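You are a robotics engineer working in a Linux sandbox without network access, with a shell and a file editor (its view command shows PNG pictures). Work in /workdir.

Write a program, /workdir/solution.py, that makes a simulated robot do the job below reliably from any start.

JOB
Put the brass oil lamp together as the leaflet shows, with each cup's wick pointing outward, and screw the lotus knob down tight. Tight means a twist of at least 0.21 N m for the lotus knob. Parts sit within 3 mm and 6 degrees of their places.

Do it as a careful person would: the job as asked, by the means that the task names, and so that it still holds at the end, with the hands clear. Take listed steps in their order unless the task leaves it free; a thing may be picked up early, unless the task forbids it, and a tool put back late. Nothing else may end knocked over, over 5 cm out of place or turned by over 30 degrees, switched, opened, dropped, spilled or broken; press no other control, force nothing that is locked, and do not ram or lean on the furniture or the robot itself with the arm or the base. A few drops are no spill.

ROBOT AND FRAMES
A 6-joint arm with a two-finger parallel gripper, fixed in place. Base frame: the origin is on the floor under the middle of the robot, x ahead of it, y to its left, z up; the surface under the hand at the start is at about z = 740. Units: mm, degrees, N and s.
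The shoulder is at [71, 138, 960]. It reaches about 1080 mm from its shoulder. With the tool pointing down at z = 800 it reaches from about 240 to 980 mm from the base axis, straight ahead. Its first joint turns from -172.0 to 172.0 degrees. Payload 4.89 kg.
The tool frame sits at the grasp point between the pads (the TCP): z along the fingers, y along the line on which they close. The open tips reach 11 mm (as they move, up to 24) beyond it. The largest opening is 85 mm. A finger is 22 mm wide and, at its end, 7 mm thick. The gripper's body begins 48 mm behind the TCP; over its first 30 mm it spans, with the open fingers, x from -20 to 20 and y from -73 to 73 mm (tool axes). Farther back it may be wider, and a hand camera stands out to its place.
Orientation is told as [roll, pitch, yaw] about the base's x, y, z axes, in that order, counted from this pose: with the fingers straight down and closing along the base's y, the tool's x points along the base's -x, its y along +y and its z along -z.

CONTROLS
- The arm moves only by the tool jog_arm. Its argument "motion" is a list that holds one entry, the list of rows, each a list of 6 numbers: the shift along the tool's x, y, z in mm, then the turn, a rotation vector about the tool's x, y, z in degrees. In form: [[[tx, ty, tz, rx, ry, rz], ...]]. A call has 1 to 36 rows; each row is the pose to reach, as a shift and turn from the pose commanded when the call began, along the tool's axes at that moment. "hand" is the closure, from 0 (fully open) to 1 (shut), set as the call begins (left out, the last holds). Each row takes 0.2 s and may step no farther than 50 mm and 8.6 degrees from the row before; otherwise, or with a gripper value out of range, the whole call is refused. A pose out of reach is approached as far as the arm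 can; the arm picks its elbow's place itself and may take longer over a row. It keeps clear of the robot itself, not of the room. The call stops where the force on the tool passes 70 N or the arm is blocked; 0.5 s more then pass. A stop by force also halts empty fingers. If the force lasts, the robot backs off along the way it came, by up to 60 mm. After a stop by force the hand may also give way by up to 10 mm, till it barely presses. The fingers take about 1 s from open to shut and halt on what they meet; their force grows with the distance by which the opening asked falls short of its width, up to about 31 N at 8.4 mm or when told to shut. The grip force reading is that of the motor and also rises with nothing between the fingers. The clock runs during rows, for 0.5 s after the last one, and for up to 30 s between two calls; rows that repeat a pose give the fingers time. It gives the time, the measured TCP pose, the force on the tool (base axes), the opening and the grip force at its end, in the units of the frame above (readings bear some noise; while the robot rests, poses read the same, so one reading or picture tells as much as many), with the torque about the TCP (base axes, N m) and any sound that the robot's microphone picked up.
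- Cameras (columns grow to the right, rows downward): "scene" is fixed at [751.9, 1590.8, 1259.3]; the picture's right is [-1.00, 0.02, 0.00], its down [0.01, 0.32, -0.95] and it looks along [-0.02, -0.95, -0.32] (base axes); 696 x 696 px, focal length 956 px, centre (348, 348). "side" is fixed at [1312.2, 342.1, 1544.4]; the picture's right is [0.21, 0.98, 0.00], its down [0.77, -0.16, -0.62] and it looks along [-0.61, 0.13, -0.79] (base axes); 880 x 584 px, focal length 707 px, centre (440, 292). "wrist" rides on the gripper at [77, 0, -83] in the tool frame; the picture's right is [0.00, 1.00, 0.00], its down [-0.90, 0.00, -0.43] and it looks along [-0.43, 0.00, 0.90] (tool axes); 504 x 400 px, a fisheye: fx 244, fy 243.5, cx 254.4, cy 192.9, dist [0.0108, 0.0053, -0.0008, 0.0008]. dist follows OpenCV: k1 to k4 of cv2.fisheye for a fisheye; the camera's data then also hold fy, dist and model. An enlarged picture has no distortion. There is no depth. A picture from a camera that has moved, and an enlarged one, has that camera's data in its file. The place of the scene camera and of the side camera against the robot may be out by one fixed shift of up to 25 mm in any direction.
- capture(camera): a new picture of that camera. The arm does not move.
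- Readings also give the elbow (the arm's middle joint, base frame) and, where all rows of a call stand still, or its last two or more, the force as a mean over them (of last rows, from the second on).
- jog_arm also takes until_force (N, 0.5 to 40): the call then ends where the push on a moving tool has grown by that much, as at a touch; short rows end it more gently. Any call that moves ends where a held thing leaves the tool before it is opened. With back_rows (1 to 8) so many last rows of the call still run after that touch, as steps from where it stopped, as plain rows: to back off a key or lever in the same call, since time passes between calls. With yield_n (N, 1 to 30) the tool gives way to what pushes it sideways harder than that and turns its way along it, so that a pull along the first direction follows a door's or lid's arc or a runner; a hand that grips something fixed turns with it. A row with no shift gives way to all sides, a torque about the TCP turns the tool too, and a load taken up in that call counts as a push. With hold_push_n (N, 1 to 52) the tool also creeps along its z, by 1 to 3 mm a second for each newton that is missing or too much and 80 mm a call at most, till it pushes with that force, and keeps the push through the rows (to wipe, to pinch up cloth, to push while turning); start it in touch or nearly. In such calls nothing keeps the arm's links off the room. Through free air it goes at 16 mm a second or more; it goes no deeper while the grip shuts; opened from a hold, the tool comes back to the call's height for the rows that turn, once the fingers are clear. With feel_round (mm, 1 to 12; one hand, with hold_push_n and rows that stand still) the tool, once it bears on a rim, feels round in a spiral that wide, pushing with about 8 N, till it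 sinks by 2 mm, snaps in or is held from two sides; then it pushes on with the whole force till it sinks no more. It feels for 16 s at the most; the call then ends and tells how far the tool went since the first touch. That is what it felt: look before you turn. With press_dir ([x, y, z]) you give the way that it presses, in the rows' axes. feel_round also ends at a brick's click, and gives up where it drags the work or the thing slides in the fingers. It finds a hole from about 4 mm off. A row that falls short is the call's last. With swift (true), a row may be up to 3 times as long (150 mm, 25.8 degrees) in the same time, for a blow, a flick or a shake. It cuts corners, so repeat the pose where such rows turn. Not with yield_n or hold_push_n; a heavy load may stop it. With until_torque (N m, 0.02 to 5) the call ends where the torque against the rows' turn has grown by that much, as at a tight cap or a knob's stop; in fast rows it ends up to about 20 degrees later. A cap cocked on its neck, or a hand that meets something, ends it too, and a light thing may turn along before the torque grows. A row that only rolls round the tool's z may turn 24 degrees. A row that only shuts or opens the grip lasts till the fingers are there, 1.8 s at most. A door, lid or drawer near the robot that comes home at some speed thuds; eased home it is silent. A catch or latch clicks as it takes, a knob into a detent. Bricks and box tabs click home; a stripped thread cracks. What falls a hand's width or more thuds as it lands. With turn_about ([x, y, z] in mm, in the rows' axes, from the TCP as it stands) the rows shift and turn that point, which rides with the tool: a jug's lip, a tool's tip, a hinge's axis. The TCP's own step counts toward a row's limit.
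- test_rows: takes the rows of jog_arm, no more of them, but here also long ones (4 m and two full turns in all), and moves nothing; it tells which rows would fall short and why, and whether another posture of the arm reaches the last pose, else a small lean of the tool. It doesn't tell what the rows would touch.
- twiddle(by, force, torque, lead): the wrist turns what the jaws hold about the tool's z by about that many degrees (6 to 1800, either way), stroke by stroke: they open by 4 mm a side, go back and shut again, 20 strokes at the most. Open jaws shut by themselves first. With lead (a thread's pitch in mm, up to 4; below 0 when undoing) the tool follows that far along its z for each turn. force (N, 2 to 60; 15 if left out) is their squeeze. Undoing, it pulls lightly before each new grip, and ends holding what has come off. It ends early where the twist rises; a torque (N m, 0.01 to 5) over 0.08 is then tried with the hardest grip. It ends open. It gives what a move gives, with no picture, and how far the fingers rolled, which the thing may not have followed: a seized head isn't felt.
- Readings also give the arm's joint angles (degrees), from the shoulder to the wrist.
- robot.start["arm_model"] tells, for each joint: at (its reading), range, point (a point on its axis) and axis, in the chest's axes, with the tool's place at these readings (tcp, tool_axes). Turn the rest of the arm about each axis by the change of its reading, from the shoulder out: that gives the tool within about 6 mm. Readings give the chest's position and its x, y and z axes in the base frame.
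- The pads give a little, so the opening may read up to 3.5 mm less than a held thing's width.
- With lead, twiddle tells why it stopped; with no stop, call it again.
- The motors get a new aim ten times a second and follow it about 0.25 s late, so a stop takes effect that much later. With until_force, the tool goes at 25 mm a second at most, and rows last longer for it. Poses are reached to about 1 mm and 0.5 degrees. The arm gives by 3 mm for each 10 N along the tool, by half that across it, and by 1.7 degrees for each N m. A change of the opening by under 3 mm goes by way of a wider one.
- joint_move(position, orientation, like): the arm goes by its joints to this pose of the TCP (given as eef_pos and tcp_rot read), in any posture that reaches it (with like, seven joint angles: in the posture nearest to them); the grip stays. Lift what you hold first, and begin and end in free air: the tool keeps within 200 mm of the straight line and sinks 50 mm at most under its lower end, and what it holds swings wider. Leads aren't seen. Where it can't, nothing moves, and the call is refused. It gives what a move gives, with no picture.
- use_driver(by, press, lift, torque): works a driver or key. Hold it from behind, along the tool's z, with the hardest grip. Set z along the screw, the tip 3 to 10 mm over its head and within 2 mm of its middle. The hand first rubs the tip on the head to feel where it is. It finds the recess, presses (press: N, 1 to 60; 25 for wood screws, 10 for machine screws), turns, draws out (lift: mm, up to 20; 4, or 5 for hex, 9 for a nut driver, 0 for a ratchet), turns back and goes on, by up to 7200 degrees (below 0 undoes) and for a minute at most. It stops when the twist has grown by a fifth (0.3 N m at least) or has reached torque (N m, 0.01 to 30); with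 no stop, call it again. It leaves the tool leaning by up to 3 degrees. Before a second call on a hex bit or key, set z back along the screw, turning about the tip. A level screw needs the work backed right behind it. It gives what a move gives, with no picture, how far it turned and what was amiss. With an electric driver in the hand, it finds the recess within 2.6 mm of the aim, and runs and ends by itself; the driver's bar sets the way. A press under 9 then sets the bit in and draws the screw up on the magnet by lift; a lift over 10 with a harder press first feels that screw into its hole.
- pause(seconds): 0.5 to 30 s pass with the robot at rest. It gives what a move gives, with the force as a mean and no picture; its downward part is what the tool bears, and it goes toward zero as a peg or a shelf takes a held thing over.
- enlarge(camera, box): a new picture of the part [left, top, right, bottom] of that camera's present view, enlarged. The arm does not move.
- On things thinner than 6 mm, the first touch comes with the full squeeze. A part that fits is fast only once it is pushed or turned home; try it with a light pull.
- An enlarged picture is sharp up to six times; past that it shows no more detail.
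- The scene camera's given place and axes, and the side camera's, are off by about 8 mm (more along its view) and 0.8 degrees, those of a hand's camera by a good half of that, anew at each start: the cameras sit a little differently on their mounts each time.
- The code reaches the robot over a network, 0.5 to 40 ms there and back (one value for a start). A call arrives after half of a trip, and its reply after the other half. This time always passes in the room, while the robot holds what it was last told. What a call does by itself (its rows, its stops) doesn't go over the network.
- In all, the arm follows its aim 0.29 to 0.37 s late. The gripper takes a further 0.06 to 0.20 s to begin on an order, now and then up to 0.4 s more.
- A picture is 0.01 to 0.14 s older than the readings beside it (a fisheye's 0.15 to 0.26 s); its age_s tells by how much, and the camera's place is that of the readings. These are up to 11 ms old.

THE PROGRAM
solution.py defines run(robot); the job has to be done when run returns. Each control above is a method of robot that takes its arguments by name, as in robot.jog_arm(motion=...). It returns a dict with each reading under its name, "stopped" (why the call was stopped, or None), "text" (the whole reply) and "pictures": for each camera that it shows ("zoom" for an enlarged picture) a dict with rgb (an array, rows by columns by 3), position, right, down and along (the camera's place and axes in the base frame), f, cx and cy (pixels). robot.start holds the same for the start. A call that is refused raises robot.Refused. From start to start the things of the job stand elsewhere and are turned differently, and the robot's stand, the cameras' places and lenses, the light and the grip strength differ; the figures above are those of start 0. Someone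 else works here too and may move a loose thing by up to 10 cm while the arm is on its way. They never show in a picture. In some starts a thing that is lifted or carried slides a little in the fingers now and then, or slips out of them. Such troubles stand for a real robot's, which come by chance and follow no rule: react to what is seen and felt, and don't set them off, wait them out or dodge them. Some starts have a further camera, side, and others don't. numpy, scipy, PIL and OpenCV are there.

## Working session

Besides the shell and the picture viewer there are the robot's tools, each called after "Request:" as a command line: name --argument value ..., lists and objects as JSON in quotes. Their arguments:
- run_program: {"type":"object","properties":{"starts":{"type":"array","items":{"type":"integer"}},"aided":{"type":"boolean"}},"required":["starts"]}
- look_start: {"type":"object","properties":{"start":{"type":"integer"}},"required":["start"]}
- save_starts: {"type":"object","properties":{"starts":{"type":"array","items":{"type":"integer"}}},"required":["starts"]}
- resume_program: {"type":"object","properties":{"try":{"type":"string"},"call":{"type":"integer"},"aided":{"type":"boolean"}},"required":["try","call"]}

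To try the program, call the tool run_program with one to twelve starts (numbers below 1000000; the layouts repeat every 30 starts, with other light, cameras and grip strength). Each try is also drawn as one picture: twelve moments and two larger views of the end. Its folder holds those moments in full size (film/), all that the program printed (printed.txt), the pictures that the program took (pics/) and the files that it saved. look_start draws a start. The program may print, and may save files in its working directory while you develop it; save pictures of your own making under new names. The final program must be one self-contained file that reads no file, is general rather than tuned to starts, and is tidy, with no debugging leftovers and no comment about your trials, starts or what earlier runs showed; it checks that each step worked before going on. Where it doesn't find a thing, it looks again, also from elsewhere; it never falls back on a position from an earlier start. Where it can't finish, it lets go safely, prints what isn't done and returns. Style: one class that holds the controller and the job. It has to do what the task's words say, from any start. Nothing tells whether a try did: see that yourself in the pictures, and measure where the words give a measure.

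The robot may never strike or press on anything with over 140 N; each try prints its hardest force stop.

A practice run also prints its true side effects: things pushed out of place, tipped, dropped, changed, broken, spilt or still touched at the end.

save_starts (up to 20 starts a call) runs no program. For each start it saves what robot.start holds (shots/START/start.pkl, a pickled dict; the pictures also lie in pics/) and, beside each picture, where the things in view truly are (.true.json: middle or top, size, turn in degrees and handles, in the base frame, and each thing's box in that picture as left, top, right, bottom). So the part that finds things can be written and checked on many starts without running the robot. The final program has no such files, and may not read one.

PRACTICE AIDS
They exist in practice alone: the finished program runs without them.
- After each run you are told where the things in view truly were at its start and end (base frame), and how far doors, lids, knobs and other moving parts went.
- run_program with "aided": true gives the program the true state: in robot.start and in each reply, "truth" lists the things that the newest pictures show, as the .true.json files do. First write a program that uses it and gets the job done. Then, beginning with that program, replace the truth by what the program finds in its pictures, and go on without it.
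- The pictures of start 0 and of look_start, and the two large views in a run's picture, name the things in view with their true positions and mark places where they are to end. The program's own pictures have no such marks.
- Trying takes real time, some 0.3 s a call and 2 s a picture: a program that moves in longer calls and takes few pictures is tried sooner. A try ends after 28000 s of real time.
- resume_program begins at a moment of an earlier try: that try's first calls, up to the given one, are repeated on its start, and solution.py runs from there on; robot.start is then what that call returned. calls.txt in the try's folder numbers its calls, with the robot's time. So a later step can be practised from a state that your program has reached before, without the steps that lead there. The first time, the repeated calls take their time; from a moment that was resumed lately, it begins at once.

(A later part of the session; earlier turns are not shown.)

View /workdir/runs/021_start6/film.png

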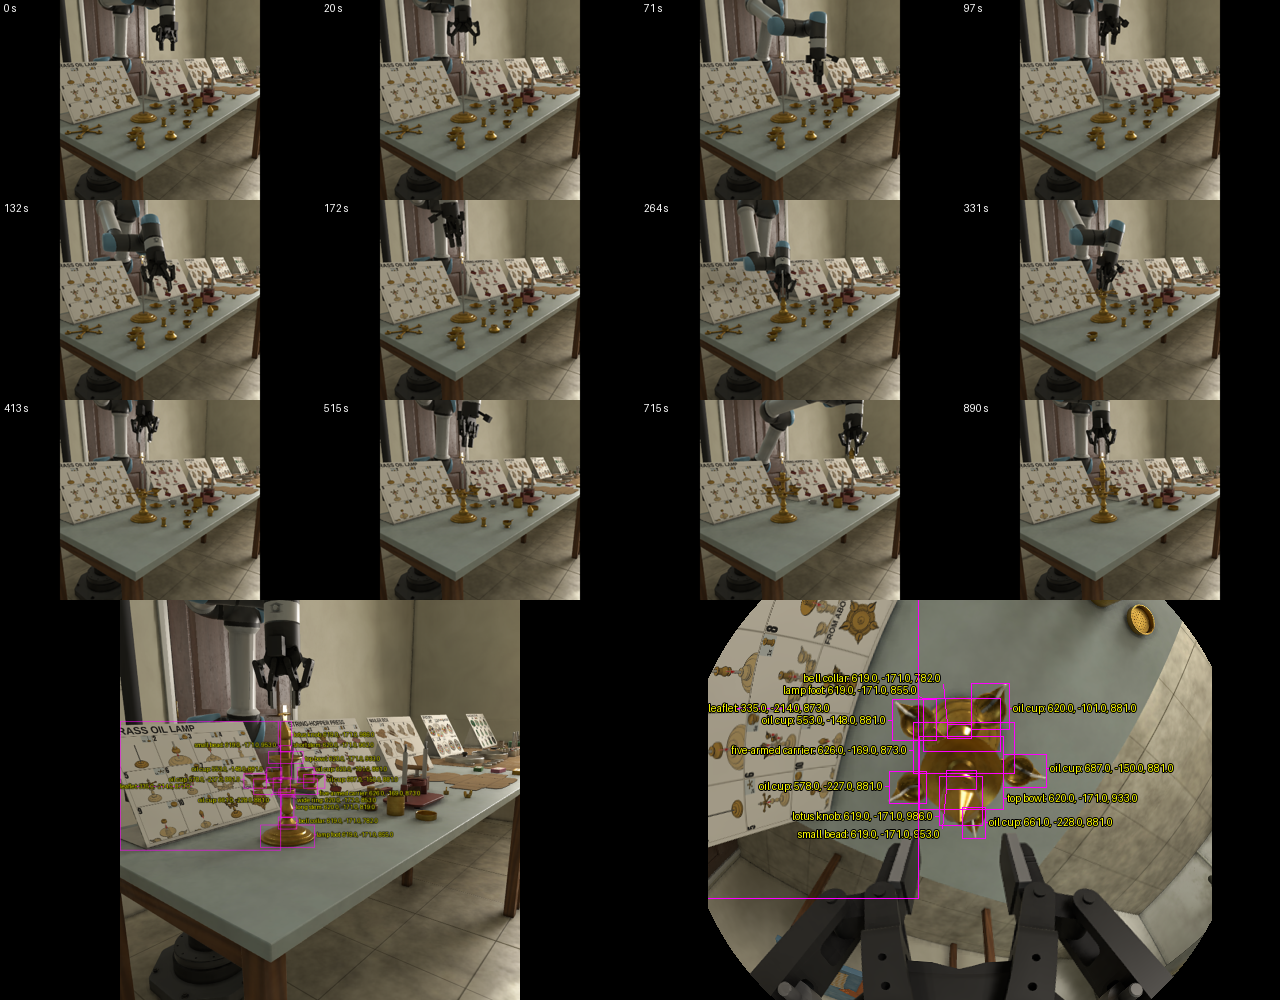

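```bash
cd /workdir && wc -l *.py && cat geo.py
```

```text
    55 base.py
    33 cal.py
    40 ctl.py
    21 det.py
    51 dev.py
     5 dev_run.py
    18 dev_survey.py
     8 dev_x.py
    29 exp.py
    26 exp_views.py
    21 feas.py
    56 feas2.py
    16 feas3.py
    18 fkchk.py
   118 geo.py
   557 job.py
    22 kin.py
    11 mont.py
    60 off.py
    17 ov.py
    66 prof.py
    24 prof2.py
    27 rect.py
    30 replay.py
  1025 solution.py
    44 st.py
    20 st2.py
    21 stereo_fn.py
    12 summ.py
    19 summ2.py
    11 t1.py
    15 t2.py
    17 t3.py
     9 t4.py
     6 t5.py
    14 t6.py
    13 t7.py
     5 t8.py
     9 tile.py
   294 vis.py
     6 when.py
  2869 total
"""Puts the brass oil lamp together as its leaflet shows and screws the lotus knob tight."""
from types import SimpleNamespace as Record

import cv2
import numpy as np
from scipy.ndimage import distance_transform_edt, maximum_filter
from scipy.optimize import linear_sum_assignment
from scipy.spatial import ConvexHull, cKDTree
from scipy.spatial.transform import Rotation

UP = np.array([0, 0, 1.])
DOWN = np.diag([-1., 1, -1])
SHOULDER = np.array([60, 0, 960.])


# ---------------------------------------------------------------- the robot's geometry

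def turn(vector):
    return Rotation.from_rotvec(vector, degrees=True).as_matrix()


def rotvec(axes):
    return Rotation.from_matrix(axes).as_rotvec(degrees=True)


def wrap(angle):
    return (np.asarray(angle) + 180) % 360 - 180


def bearing(vector):
    return np.degrees(np.arctan2(vector[..., 1], vector[..., 0]))


def heading(angle):
    angle = np.radians(angle)
    return np.stack([np.cos(angle), np.sin(angle), 0 * angle], -1)


def span(vector):
    """Length of a vector as seen from above."""
    return np.hypot(vector[..., 0], vector[..., 1])


def tool_axes(yaw, tilt):
    """Tool axes with the fingers leaning by tilt towards the bearing yaw and the camera behind them."""
    yaw, tilt = np.broadcast_arrays(yaw, tilt)
    return Rotation.from_euler('ZY', np.stack([yaw, -tilt], -1), degrees=True).as_matrix() @ DOWN


def posture(places, axes):
    """For tool poses: swing, elbow and roll angles, and the arm's links as balls (centres, radii)."""
    z = axes[:, :, 2]
    wrist = places - 242 * z - SHOULDER
    swing = bearing(wrist) - np.degrees(np.arcsin(np.clip(134 / span(wrist), -1, 1)))
    out, side = heading(swing), heading(swing + 90)
    link = np.cross(z, side)
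    link /= np.linalg.norm(link, axis=1, keepdims=True)
    fore = wrist - 100 * link
    r, h = (fore * out).sum(1), fore[:, 2]
    bend = np.arccos(np.clip((r * r + h * h - 425 ** 2 - 392 ** 2) / (2 * 425 * 392), -1, 1))
    lean = np.arctan2(r, h) - np.arctan2(392 * np.sin(bend), 425 + 392 * np.cos(bend))
    elbow = 425 * (np.sin(lean)[:, None] * out + np.cos(lean)[:, None] * UP)
    x = axes[:, :, 0]
    roll = np.arctan2((np.cross(x, link) * z).sum(1), -(link * x).sum(1))
    end = fore - 127 * side
    links = [(138 * side, elbow + 138 * side, 45, 16), (elbow + 138 * side, elbow + 152 * side, 87, 2),
             (elbow + 7 * side, elbow + 70 * side, 62, 2), (elbow + 7 * side, end, 38, 16), (end, end, 66, 1),
             (fore, wrist, 60, 3), (wrist, wrist + 110 * z, 42, 6)]
    centres = np.concatenate([np.linspace(a, b, n, axis=1) for a, b, _, n in links], 1) + SHOULDER
    radii = np.concatenate([np.full(n, radius) for _, _, radius, n in links])
    return swing, np.degrees(bend), np.degrees(roll), centres, radii


def finger_tip(width):
    """How far the finger tips reach beyond the TCP at this opening."""
    return np.sqrt(57.5 ** 2 - (width / 2 - 5.5) ** 2) - 33


def hand(width):
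    """The hand as balls in the tool frame: x, y, z, radius and the room wanted round each."""
    y, tip = width / 2, finger_tip(width)
    knuckle = (y + 26, tip - 51)
    bars = []
    for s in (-1, 1):
        bars += [((x, s * (y + 3.5), tip - 3.5), (x, s * (y + 3.5), tip - 17), 3.5, 5) for x in (-7.5, 0, 7.5)]
        for x in (-6, 6):
            bars += [((x, s * (y + 6.5), tip - 24), (x, s * (y + 8), tip - 44), 7, 6),
                     ((x, s * (y + 16), tip - 47), (x, s * knuckle[0], knuckle[1]), 7, 8),
                     ((x, s * knuckle[0], knuckle[1] - 12), (x, s * 60, -80), 9, 8)]
        bars += [((x, s * (y + 8), tip - 44), (x, s * 16, -66), 6, 6) for x in (-14, 14)]
    bars += [((0, -24, -82), (0, 24, -82), 22, 6), ((0, 0, -112), (0, 0, -130), 39, 6),
             ((-49, -12, -87), (-49, 12, -87), 5, 6), ((-39, 0, -99), (-39, 0, -106), 17, 6),
             ((82, 0, -94), (82, 0, -95), 19, 8), ((40, 0, -117), (66, 0, -104), 10, 8)]
    return np.array([(*p, radius, room) for a, b, radius, room in bars
                     for p in np.linspace(a, b, 2 + int(np.linalg.norm(np.subtract(a, b)) / radius / 1.6))])


def leg(start, end, mm=32, degrees=7):
    """Poses from start to end, swinging round the robot and rolling the way that the wrist allows."""
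    (p0, a0), (p1, a1) = start, end
    swing, _, roll, _, _ = posture(np.array([p0, p1]), np.array([a0, a1]))
    spin = bearing(a1[:, 1]) - bearing(a0[:, 1])
    spin += 360 * np.round((wrap(swing[1] - swing[0]) - (roll[1] - roll[0]) - spin) / 360)
    lean = rotvec(turn(-spin * UP) @ a1 @ a0.T)
    polar = np.array([(span(p - SHOULDER), bearing(p - SHOULDER), p[2]) for p in (p0, p1)])
    change = polar[1] - polar[0]
    change[1] = wrap(change[1])
    length = np.linalg.norm(change * [1, np.radians(polar[:, 0].max()), 1])
    count = int(1 + max(length / mm, np.hypot(spin, np.linalg.norm(lean)) / degrees))
    share = np.arange(1, count + 1)[:, None] / count
    radius, angle, z = (polar[0] + share * change).T
    places = SHOULDER * [1, 1, 0] + radius[:, None] * heading(angle) + z[:, None] * UP
    return places, turn(share * spin * UP) @ turn(share * lean) @ a0


def path(poses, **steps):
    legs = [leg(a, b, **steps) for a, b in zip(poses, poses[1:])]
    return np.concatenate([p for p, _ in legs]), np.concatenate([a for _, a in legs])
```

```bash
cd /workdir && cat vis.py
```

```text
# ---------------------------------------------------------------- the kit

def circle(radius, height, count=16):
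    return radius * heading(np.arange(count) * 360 / count) + height * UP


def lathe(profile, sides=48):
    """Convex pieces of a turned body, given as (radius, height) corners from the bottom up."""
    rings = [circle(radius, height, sides) for radius, height in profile]
    step = np.diff(np.array(profile, float), axis=0)
    hollow = step[:-1, 0] * step[1:, 1] - step[:-1, 1] * step[1:, 0] < 0
    cuts = [0, *(np.flatnonzero(hollow) + 1), len(profile) - 1]
    return [np.vstack(rings[a:b + 1]) for a, b in zip(cuts, cuts[1:])]


def thinned(points, cell):
    return points[np.unique(np.round(points / cell), axis=0, return_index=True)[1]]


def kind(shape, width=0., floor=0.):
    """A sort of part: its convex pieces, points all over it, its width at the grip and the pads' lowest height."""
    skin = []
    for piece in shape:
        n = int(np.ptp(piece, axis=0).max() / 3) + 1
        blend = np.array([(i, j, n - i - j) for i in range(n + 1) for j in range(n + 1 - i)]) / n
        skin.append((blend @ piece[ConvexHull(piece).simplices]).reshape(-1, 3))
    skin = thinned(np.vstack(skin), 3)
    return Record(shape=shape, skin=skin, height=max(p[:, 2].max() for p in shape), width=width, floor=floor)


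def grip_pose(kind, yaw, tilt):
    """The tool's pose, counted from a standing part's base, in which the pads hold it."""
    axes, (ahead, down, _) = tool_axes(yaw, tilt), 11 * heading(abs(tilt))
    tips = (kind.floor + down) * UP + np.clip(tilt / 4.6, 1 - ahead, ahead - 1) * heading(yaw)
    return tips - finger_tip(kind.width) * axes[..., 2], axes


COLLAR, LONG_STEM, RING, CARRIER, CUP = 'bell collar', 'long stem', 'wide ring', 'five-armed carrier', 'oil cup'
SHORT_STEM, BOWL, BEAD, KNOB = 'short stem', 'top bowl', 'small bead', 'lotus knob'
ORDER = [COLLAR, LONG_STEM, RING, CARRIER, *[CUP] * 5, SHORT_STEM, BOWL, BEAD, KNOB]
ROD_TOP, PEG_REACH, PEG_SEAT, PEG_TOP = 230, 64.1, 4.1, 13.1
ROD = np.vstack([circle(4, z, 8) for z in range(30, ROD_TOP + 1, 2)])
ARM = [np.array([(x, y, z) for x in (10, PEG_REACH) for y in (-3.9, 3.9) for z in (0, 4.6)]),
       *(piece + [PEG_REACH, 0, 0]
         for piece in lathe([(11.2, 0), (11.2, PEG_SEAT), (3.1, PEG_SEAT), (3.1, PEG_TOP)], 24))]
SPOUT = np.array([(15.3, -9.5, 26), (15.3, 9.5, 26), (31.5, 0, 26), (17.8, 0, 17.5)])
SPOUT_FLANKS = np.array([(x, y, 26) for x in (19.5, 21, 22.5) for y in (-4.3, -3.2, 3.2, 4.3)])
WICK = np.array([(x, y, 26.5) for x in (15, 18, 20, 22, 24) for y in (-1.3, 0, 1.3)])
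SPOKES = np.vstack([circle(radius, 3, 5) for radius in range(25, 71, 5)])
FOOT = kind(lathe([(63.7, 0), (64, 4.7), (58.5, 6), (58.5, 10.5), (56, 13), (45, 15), (45, 18), (24.5, 25),
                   (24.5, 30)]))
STRANGER = kind(lathe([(27, 0), (27, 60)]))
KIT = {
    COLLAR: kind(lathe([(21.9, 0), (21.9, 9.4), (10.7, 18.7), (13, 21), (13, 24)]), 44, .5),
    LONG_STEM: kind(lathe([(12.8, 0), (12.8, 2.9), (8.7, 6.1), (14.8, 15.5), (14.4, 19.5), (9.3, 30), (9.3, 44.4),
                           (12.8, 47.2), (12.8, 50)]), 26, 32),
    RING: kind(lathe([(11, 0), (19.6, 4.2), (19.8, 14), (10.8, 18)]), 40, 1),
    CARRIER: kind(lathe([(13.9, 0), (13.9, 6.6), (11.5, 8.6), (11.5, 22)])
                  + [piece @ turn(72 * k * UP).T for k in range(5) for piece in ARM], 26, 9),
    CUP: kind(lathe([(10.8, 0), (10.8, 2), (7.8, 5.1), (8.8, 9.3), (17.8, 15.3), (18, 26)]) + [SPOUT], 36, 11),
    SHORT_STEM: kind(lathe([(11.9, 0), (11.9, 2.8), (8.3, 5.9), (8.3, 30.4), (11.9, 33), (11.9, 36)]), 24, 21),
    BOWL: kind(lathe([(18, 0), (31, 6), (38.8, 12), (38.6, 14), (10.2, 14), (10.2, 26)]), 21, 15),
    BEAD: kind(lathe([(9, 0), (12.3, 3), (12.3, 11), (9, 14)]), 25, 1),
    KNOB: kind(lathe([(11.3, 0), (11.3, 12.2), (8.6, 12.5), (14.5, 19.3), (14.3, 30.9), (5, 45), (1.1, 53)]), 28, 15),
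}


# ---------------------------------------------------------------- pictures

def view_of(picture):
    """A picture with its camera, how yellow each pixel is and how much it looks like brass (0 to 1)."""
    rgb = picture['rgb'].astype(np.float32)
    yellow = rgb[..., 1] - rgb[..., 2]
    axes = Rotation.from_matrix(np.array([picture[k] for k in ('right', 'down', 'along')], float)).as_matrix()
    return Record(grey=rgb.mean(2), yellow=yellow, brass=np.clip((yellow / (rgb.sum(2) + 12) - .09) / .08, 0, 1),
                  eye=np.array(picture['position'], float), axes=axes, dist=picture.get('dist'),
                  f=np.array([picture['f'], picture.get('fy', picture['f'])]),
                  centre=np.array([picture['cx'], picture['cy']]))


def project(view, points):
    p = (points - view.eye) @ view.axes.T
    if view.dist is None:
        return view.centre + view.f * p[..., :2] / np.maximum(p[..., 2:], 1)
    aside = span(p)[..., None] + 1e-9
    angle = np.arctan2(aside, p[..., 2:])
    return view.centre + view.f * p[..., :2] / aside * angle * np.polyval([*view.dist[::-1], 1], angle ** 2)


def sample(image, pixels):
    """The image's values at these places; nan outside it."""
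    pixels = (pixels - .5).astype(np.float32)
    grid = pixels[:, None] if pixels.ndim == 2 else pixels
    return cv2.remap(image, grid, None, cv2.INTER_LINEAR, borderValue=np.nan).reshape(pixels.shape[:-1])


def blank_out(view, centres, radii):
    """Marks as unknown what lies behind these balls or outside a fisheye's round."""
    hidden = np.full(view.grey.shape, view.dist is not None, np.uint8)
    if view.dist is not None:
        cv2.circle(hidden, view.centre.astype(int).tolist(), int(1.06 * view.f[0]), 0, -1)
    ahead = (centres - view.eye) @ view.axes[2] > radii + 10
    centres, radii = centres[ahead], radii[ahead, None] + 2
    middles = project(view, centres)
    sizes = np.max([span(project(view, centres + radii * axis) - middles) for axis in view.axes[:2]], 0)
    for middle, size in zip(middles.astype(int).tolist(), sizes):
        cv2.circle(hidden, middle, int(1.1 * size), 1, -1)
    view.brass[hidden > 0] = view.grey[hidden > 0] = np.nan


def shows(view, place):
    """Whether a small thing that stands at a place is wholly in view."""
    return not np.isnan(sample(view.brass, project(view, place + np.r_[circle(22, 0, 8), circle(18, 35, 8)]))).any()


def outline(view, shape, axes, place, count=160):
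    """Points of a shape that lie on its silhouette (in its own frame), and their normals in the picture."""
    hulls = []
    for piece in shape:
        pixels = project(view, piece @ axes.T + place)
        order = cv2.convexHull(pixels.astype(np.float32), returnPoints=False)[:, 0]
        hulls.append((piece[np.r_[order, order[0]]], pixels[np.r_[order, order[0]]]))
    every = np.vstack([pixels for _, pixels in hulls])
    low, size = every.min(0), np.ptp(every, axis=0).max() + 1e-6
    covered = np.zeros((256, 256), np.uint8)
    points, spots, normals = [], [], []
    for corners, pixels in hulls:
        pixels = (pixels - low) * 240 / size + 8
        cv2.fillConvexPoly(covered, np.round(pixels * 16).astype(np.int32), 1, shift=4)
        edge = np.diff(pixels, axis=0)
        length = span(edge) + 1e-9
        arc = np.r_[0, np.cumsum(length)]
        steps = np.arange(0, arc[-1], 770 / count)
        i = np.searchsorted(arc, steps, 'right') - 1
        share = ((steps - arc[i]) / length[i])[:, None]
        points.append(corners[i] + share * (corners[i + 1] - corners[i]))
        spots.append(pixels[i] + share * edge[i])
        normals.append(edge[i, ::-1] * [1, -1] / length[i, None])
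    points, spots, normals = map(np.vstack, (points, spots, normals))
    column, row = np.round(spots + 2 * normals).astype(int).T
    free = covered[row, column] == 0
    return points[free], normals[free]


def brass_edges(view, pixels, normals, reach):
    """How far out along each normal the brass ends (pixels); nan where it doesn't within reach."""
    steps = np.arange(-reach - 4, reach + 4.1, .5)
    line = pixels[:, None] + steps[:, None] * normals[:, None]
    brass, yellow = sample(view.brass, line), np.nan_to_num(sample(view.yellow, line))
    total, unknown = np.nancumsum(brass, 1), np.cumsum(np.isnan(brass), 1)
    i = np.arange(8, len(steps) - 8)
    drop = (total[:, i - 1] - total[:, i - 7] - total[:, i + 6] + total[:, i]) / 6
    drop *= unknown[:, i + 8] == unknown[:, i - 8]
    best, rows = np.argmax(drop - .25 * np.abs(steps[i]) / reach, 1), np.arange(len(pixels))
    near = i[best, None] + np.arange(-5, 6)
    fall = np.maximum(-np.diff(yellow[rows[:, None], near], axis=1), 0) ** 2 + 1e-9
    offset = (fall * (steps[near[:, 1:]] - .25)).sum(1) / fall.sum(1)
    return np.where(drop[rows, best] > .45, offset, np.nan)


def measure(view, rim, axes, place, reach):
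    """For the outline points in view: place, direction of measure, offset of the edge (mm) and its likely error."""
    corners, normals = rim
    points = corners @ axes.T + place
    pixels = project(view, points)
    shown = ~np.isnan(sample(view.brass, pixels))
    if not shown.any():
        return np.zeros((0, 3)), np.zeros((0, 3)), np.zeros(0), np.zeros(0)
    points, pixels, normals = points[shown], pixels[shown], normals[shown]
    way = np.stack([((project(view, points + step) - pixels) * normals).sum(1) for step in np.eye(3) / 10], 1) * 10
    scale = np.linalg.norm(way, axis=1)
    offset = brass_edges(view, pixels, normals, int(np.clip(reach * np.median(scale) + 1, 2, 120)))
    return points, way / scale[:, None], offset / scale, np.hypot(.35, .45 / scale)


def solve(matrix, values, errors, spread, stiffness, rest=0.):
    """Least squares that ignores values further off than about spread; stiffness pulls the result towards rest."""
    known = ~np.isnan(values)
    matrix, values, errors = matrix[known], values[known], errors[known]
    result = np.zeros(matrix.shape[1])
    for wider in (4, 2, 1, 1, 1):
        weighted = matrix.T / errors ** 2 / (1 + ((values - matrix @ result) / (wider * spread)) ** 2) ** 2
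        result = np.linalg.solve(weighted @ matrix + np.diag(stiffness), weighted @ values + stiffness * rest)
    return result


def fit(views, shape, axes, place, free=(0, 1), reaches=(6, 3, 1.5), count=160):
    """Moves a shape (free: 0 to 2 shifts, 3 to 5 turns) onto the brass outlines; tells what share of it matches."""
    free, rims = list(free), None
    if not views:
        return axes, place, 0.
    for reach in reaches:
        if rims is None or max(free) > 2:
            rims = [outline(view, shape, axes, place, count) for view in views]
        points, way, offset, error = map(np.concatenate, zip(
            *[measure(view, rim, axes, place, reach) for view, rim in zip(views, rims)]))
        if len(offset) < 25:
            return axes, place, 0.
        matrix, step = np.c_[way, np.radians(np.cross(points - place, way))][:, free], np.zeros(6)
        step[free] = solve(matrix, offset, error, reach / 3, np.full(len(free), .2))
        axes, place = turn(step[3:]) @ axes, place + step[:3]
    return axes, place, np.nan_to_num(np.exp(-((offset - matrix @ step[free]) / error) ** 2 / 2)).mean()


def brassiness(views, points):
    """The share of the views that show brass at each point."""
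    values = np.array([sample(view.brass, project(view, points)) for view in views])
    return np.nansum(values, 0) / np.maximum((~np.isnan(values)).sum(0), min(len(views), 3))


def best_turn(views, axes, place, angles, brass, other):
    """Of these turns of a part, the one that best puts one set of its points on brass and the other off it."""
    turns = (axes @ turn(angles[:, None] * UP)).swapaxes(1, 2)
    scores = brassiness(views, place + brass @ turns).mean(1) - brassiness(views, place + other @ turns).mean(1)
    good = scores >= scores.max() - .05
    good &= np.abs(wrap(angles - angles[scores.argmax()])) < 15
    return axes @ turn(bearing(heading(angles[good]).mean(0)) * UP), scores.max()


def fit_part(views, name, axes, place, free=(0, 1), reaches=(6, 3, 1.5)):
    """Fits one sort of part to the views, with the way that its arms or its wick point: (axes, place, match)."""
    shape = KIT[name].shape
    if name == CARRIER and views:
        axes, _ = best_turn(views, axes, place, np.arange(-36., 36, 2), SPOKES, SPOKES @ turn(36 * UP))
        return fit(views, shape, axes, place, (*free, 5) if len(free) == 2 else free, reaches, 300)
    if name == CUP and views:
        axes, place, match = fit(views, shape[:-1], axes, place, free, reaches)
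        axes, _ = best_turn(views, axes, place, np.arange(0., 360), SPOUT_FLANKS, WICK)
        reaches = reaches[-1:]
    return fit(views, shape, axes, place, free, reaches)


def foot_scores(views, places):
    """How much a broad round brass foot seems to stand at each place."""
    inner, outer = np.r_[circle(56, 8), circle(36, 22, 8)], np.r_[circle(78, 8), circle(25, 62, 8)]
    return brassiness(views, places[:, None] + inner).mean(1) - brassiness(views, places[:, None] + outer).mean(1)


def stereo(a, b):
    """Points in space from two fisheye views that lie side by side."""
    base = np.linalg.norm(b.eye - a.eye)
    along = (b.eye - a.eye) / base
    across = np.cross(a.axes[2], along)
    across /= np.linalg.norm(across)
    step = 1 / 260
    swing, aside = np.mgrid[-.95:.95:step, -1.45:1.1:step][..., None]
    rays = np.cos(swing) * np.cross(along, across) + np.sin(swing) * across + np.tan(aside) * along
    left, right = (sample(110 * np.sqrt(v.grey / np.nanmean(v.grey)), project(v, v.eye + rays)) for v in (a, b))
    matcher = cv2.StereoSGBM_create(0, 96, 5, P1=100, P2=900, disp12MaxDiff=1, uniquenessRatio=12,
                                    speckleWindowSize=60, speckleRange=1, mode=cv2.STEREO_SGBM_MODE_HH)
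    shift = matcher.compute(*(np.nan_to_num(g).clip(0, 255).astype(np.uint8) for g in (left, right))) / 16
    row, column = np.indices(shift.shape)
    right = sample(right, np.dstack([column - shift, row]) + .5)
    left, right = (cv2.Sobel(cv2.GaussianBlur(g, (3, 3), .7), -1, 1, 0) / 8 for g in (left, right))
    both, one, other = (cv2.GaussianBlur(g, (7, 7), 1.8) for g in (left * right, left * left, right * right))
    sure = (shift > 4) & (both > .85 * np.sqrt(one * other)) & (np.abs(left) > 1)
    return a.eye + rays[sure] * base / (np.tan(aside[sure]) - np.tan(aside[sure] - step * shift[sure, None]))


def leaflets(cloud, table, centre):
    """The leaning A3 leaflets in a cloud, each filled in to its full size, and the rest of the cloud."""
    random, sheets = np.random.default_rng(0), [np.zeros((0, 3))]
    for _ in range(3):
        high = cloud[cloud[:, 2] > table + 45]
        if len(high) < 100:
            break
        a, b, c = high[random.integers(len(high), size=(3, 1500))]
        normal = np.cross(b - a, c - a)
        normal /= np.linalg.norm(normal, axis=1, keepdims=True) + 1e-9
        votes = (np.abs(high @ normal.T - (a * normal).sum(1)) < 4).sum(0) * (np.abs(np.abs(normal[:, 2]) - .48) < .08)
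        middle, normal = a[votes.argmax()], normal[votes.argmax()]
        for _ in range(10):
            edge = heading(bearing(normal) + 90)
            on = high[(np.abs((high - middle) @ normal) < 5) & (np.abs((high - middle) @ edge) < 230)]
            on = on[np.argsort(on @ edge)]
            on = max(np.split(on, np.flatnonzero(np.diff(on @ edge) > 25) + 1), key=len)
            if len(on) < 80:
                return np.vstack(sheets), cloud
            middle = on.mean(0)
            normal = np.linalg.svd(on - middle, full_matrices=False)[2][2]
        slope = np.cross(normal, edge)
        slope /= np.linalg.norm(slope) * np.sign(slope[2])
        first, last = np.percentile((on - middle) @ edge, [.3, 99.7])
        if last - first < 50 or np.ptp(on[:, 2]) < 70 or abs(slope[2] - .87) > .05:
            break
        unseen = np.full(2, max(420 - (last - first), 0))
        unseen[int((middle - centre) @ edge < 0)] = min(unseen[0], 20)
        along, rise = np.meshgrid(np.linspace(first - unseen[0], last + unseen[1], 70),
                                  (np.linspace(table, table + 265, 50) - middle[2]) / slope[2])
        sheets.append(middle + along.reshape(-1, 1) * edge + rise.reshape(-1, 1) * slope)
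        cloud = cloud[cKDTree(sheets[-1]).query(cloud)[0] > 22]
    return np.vstack(sheets), cloud
```

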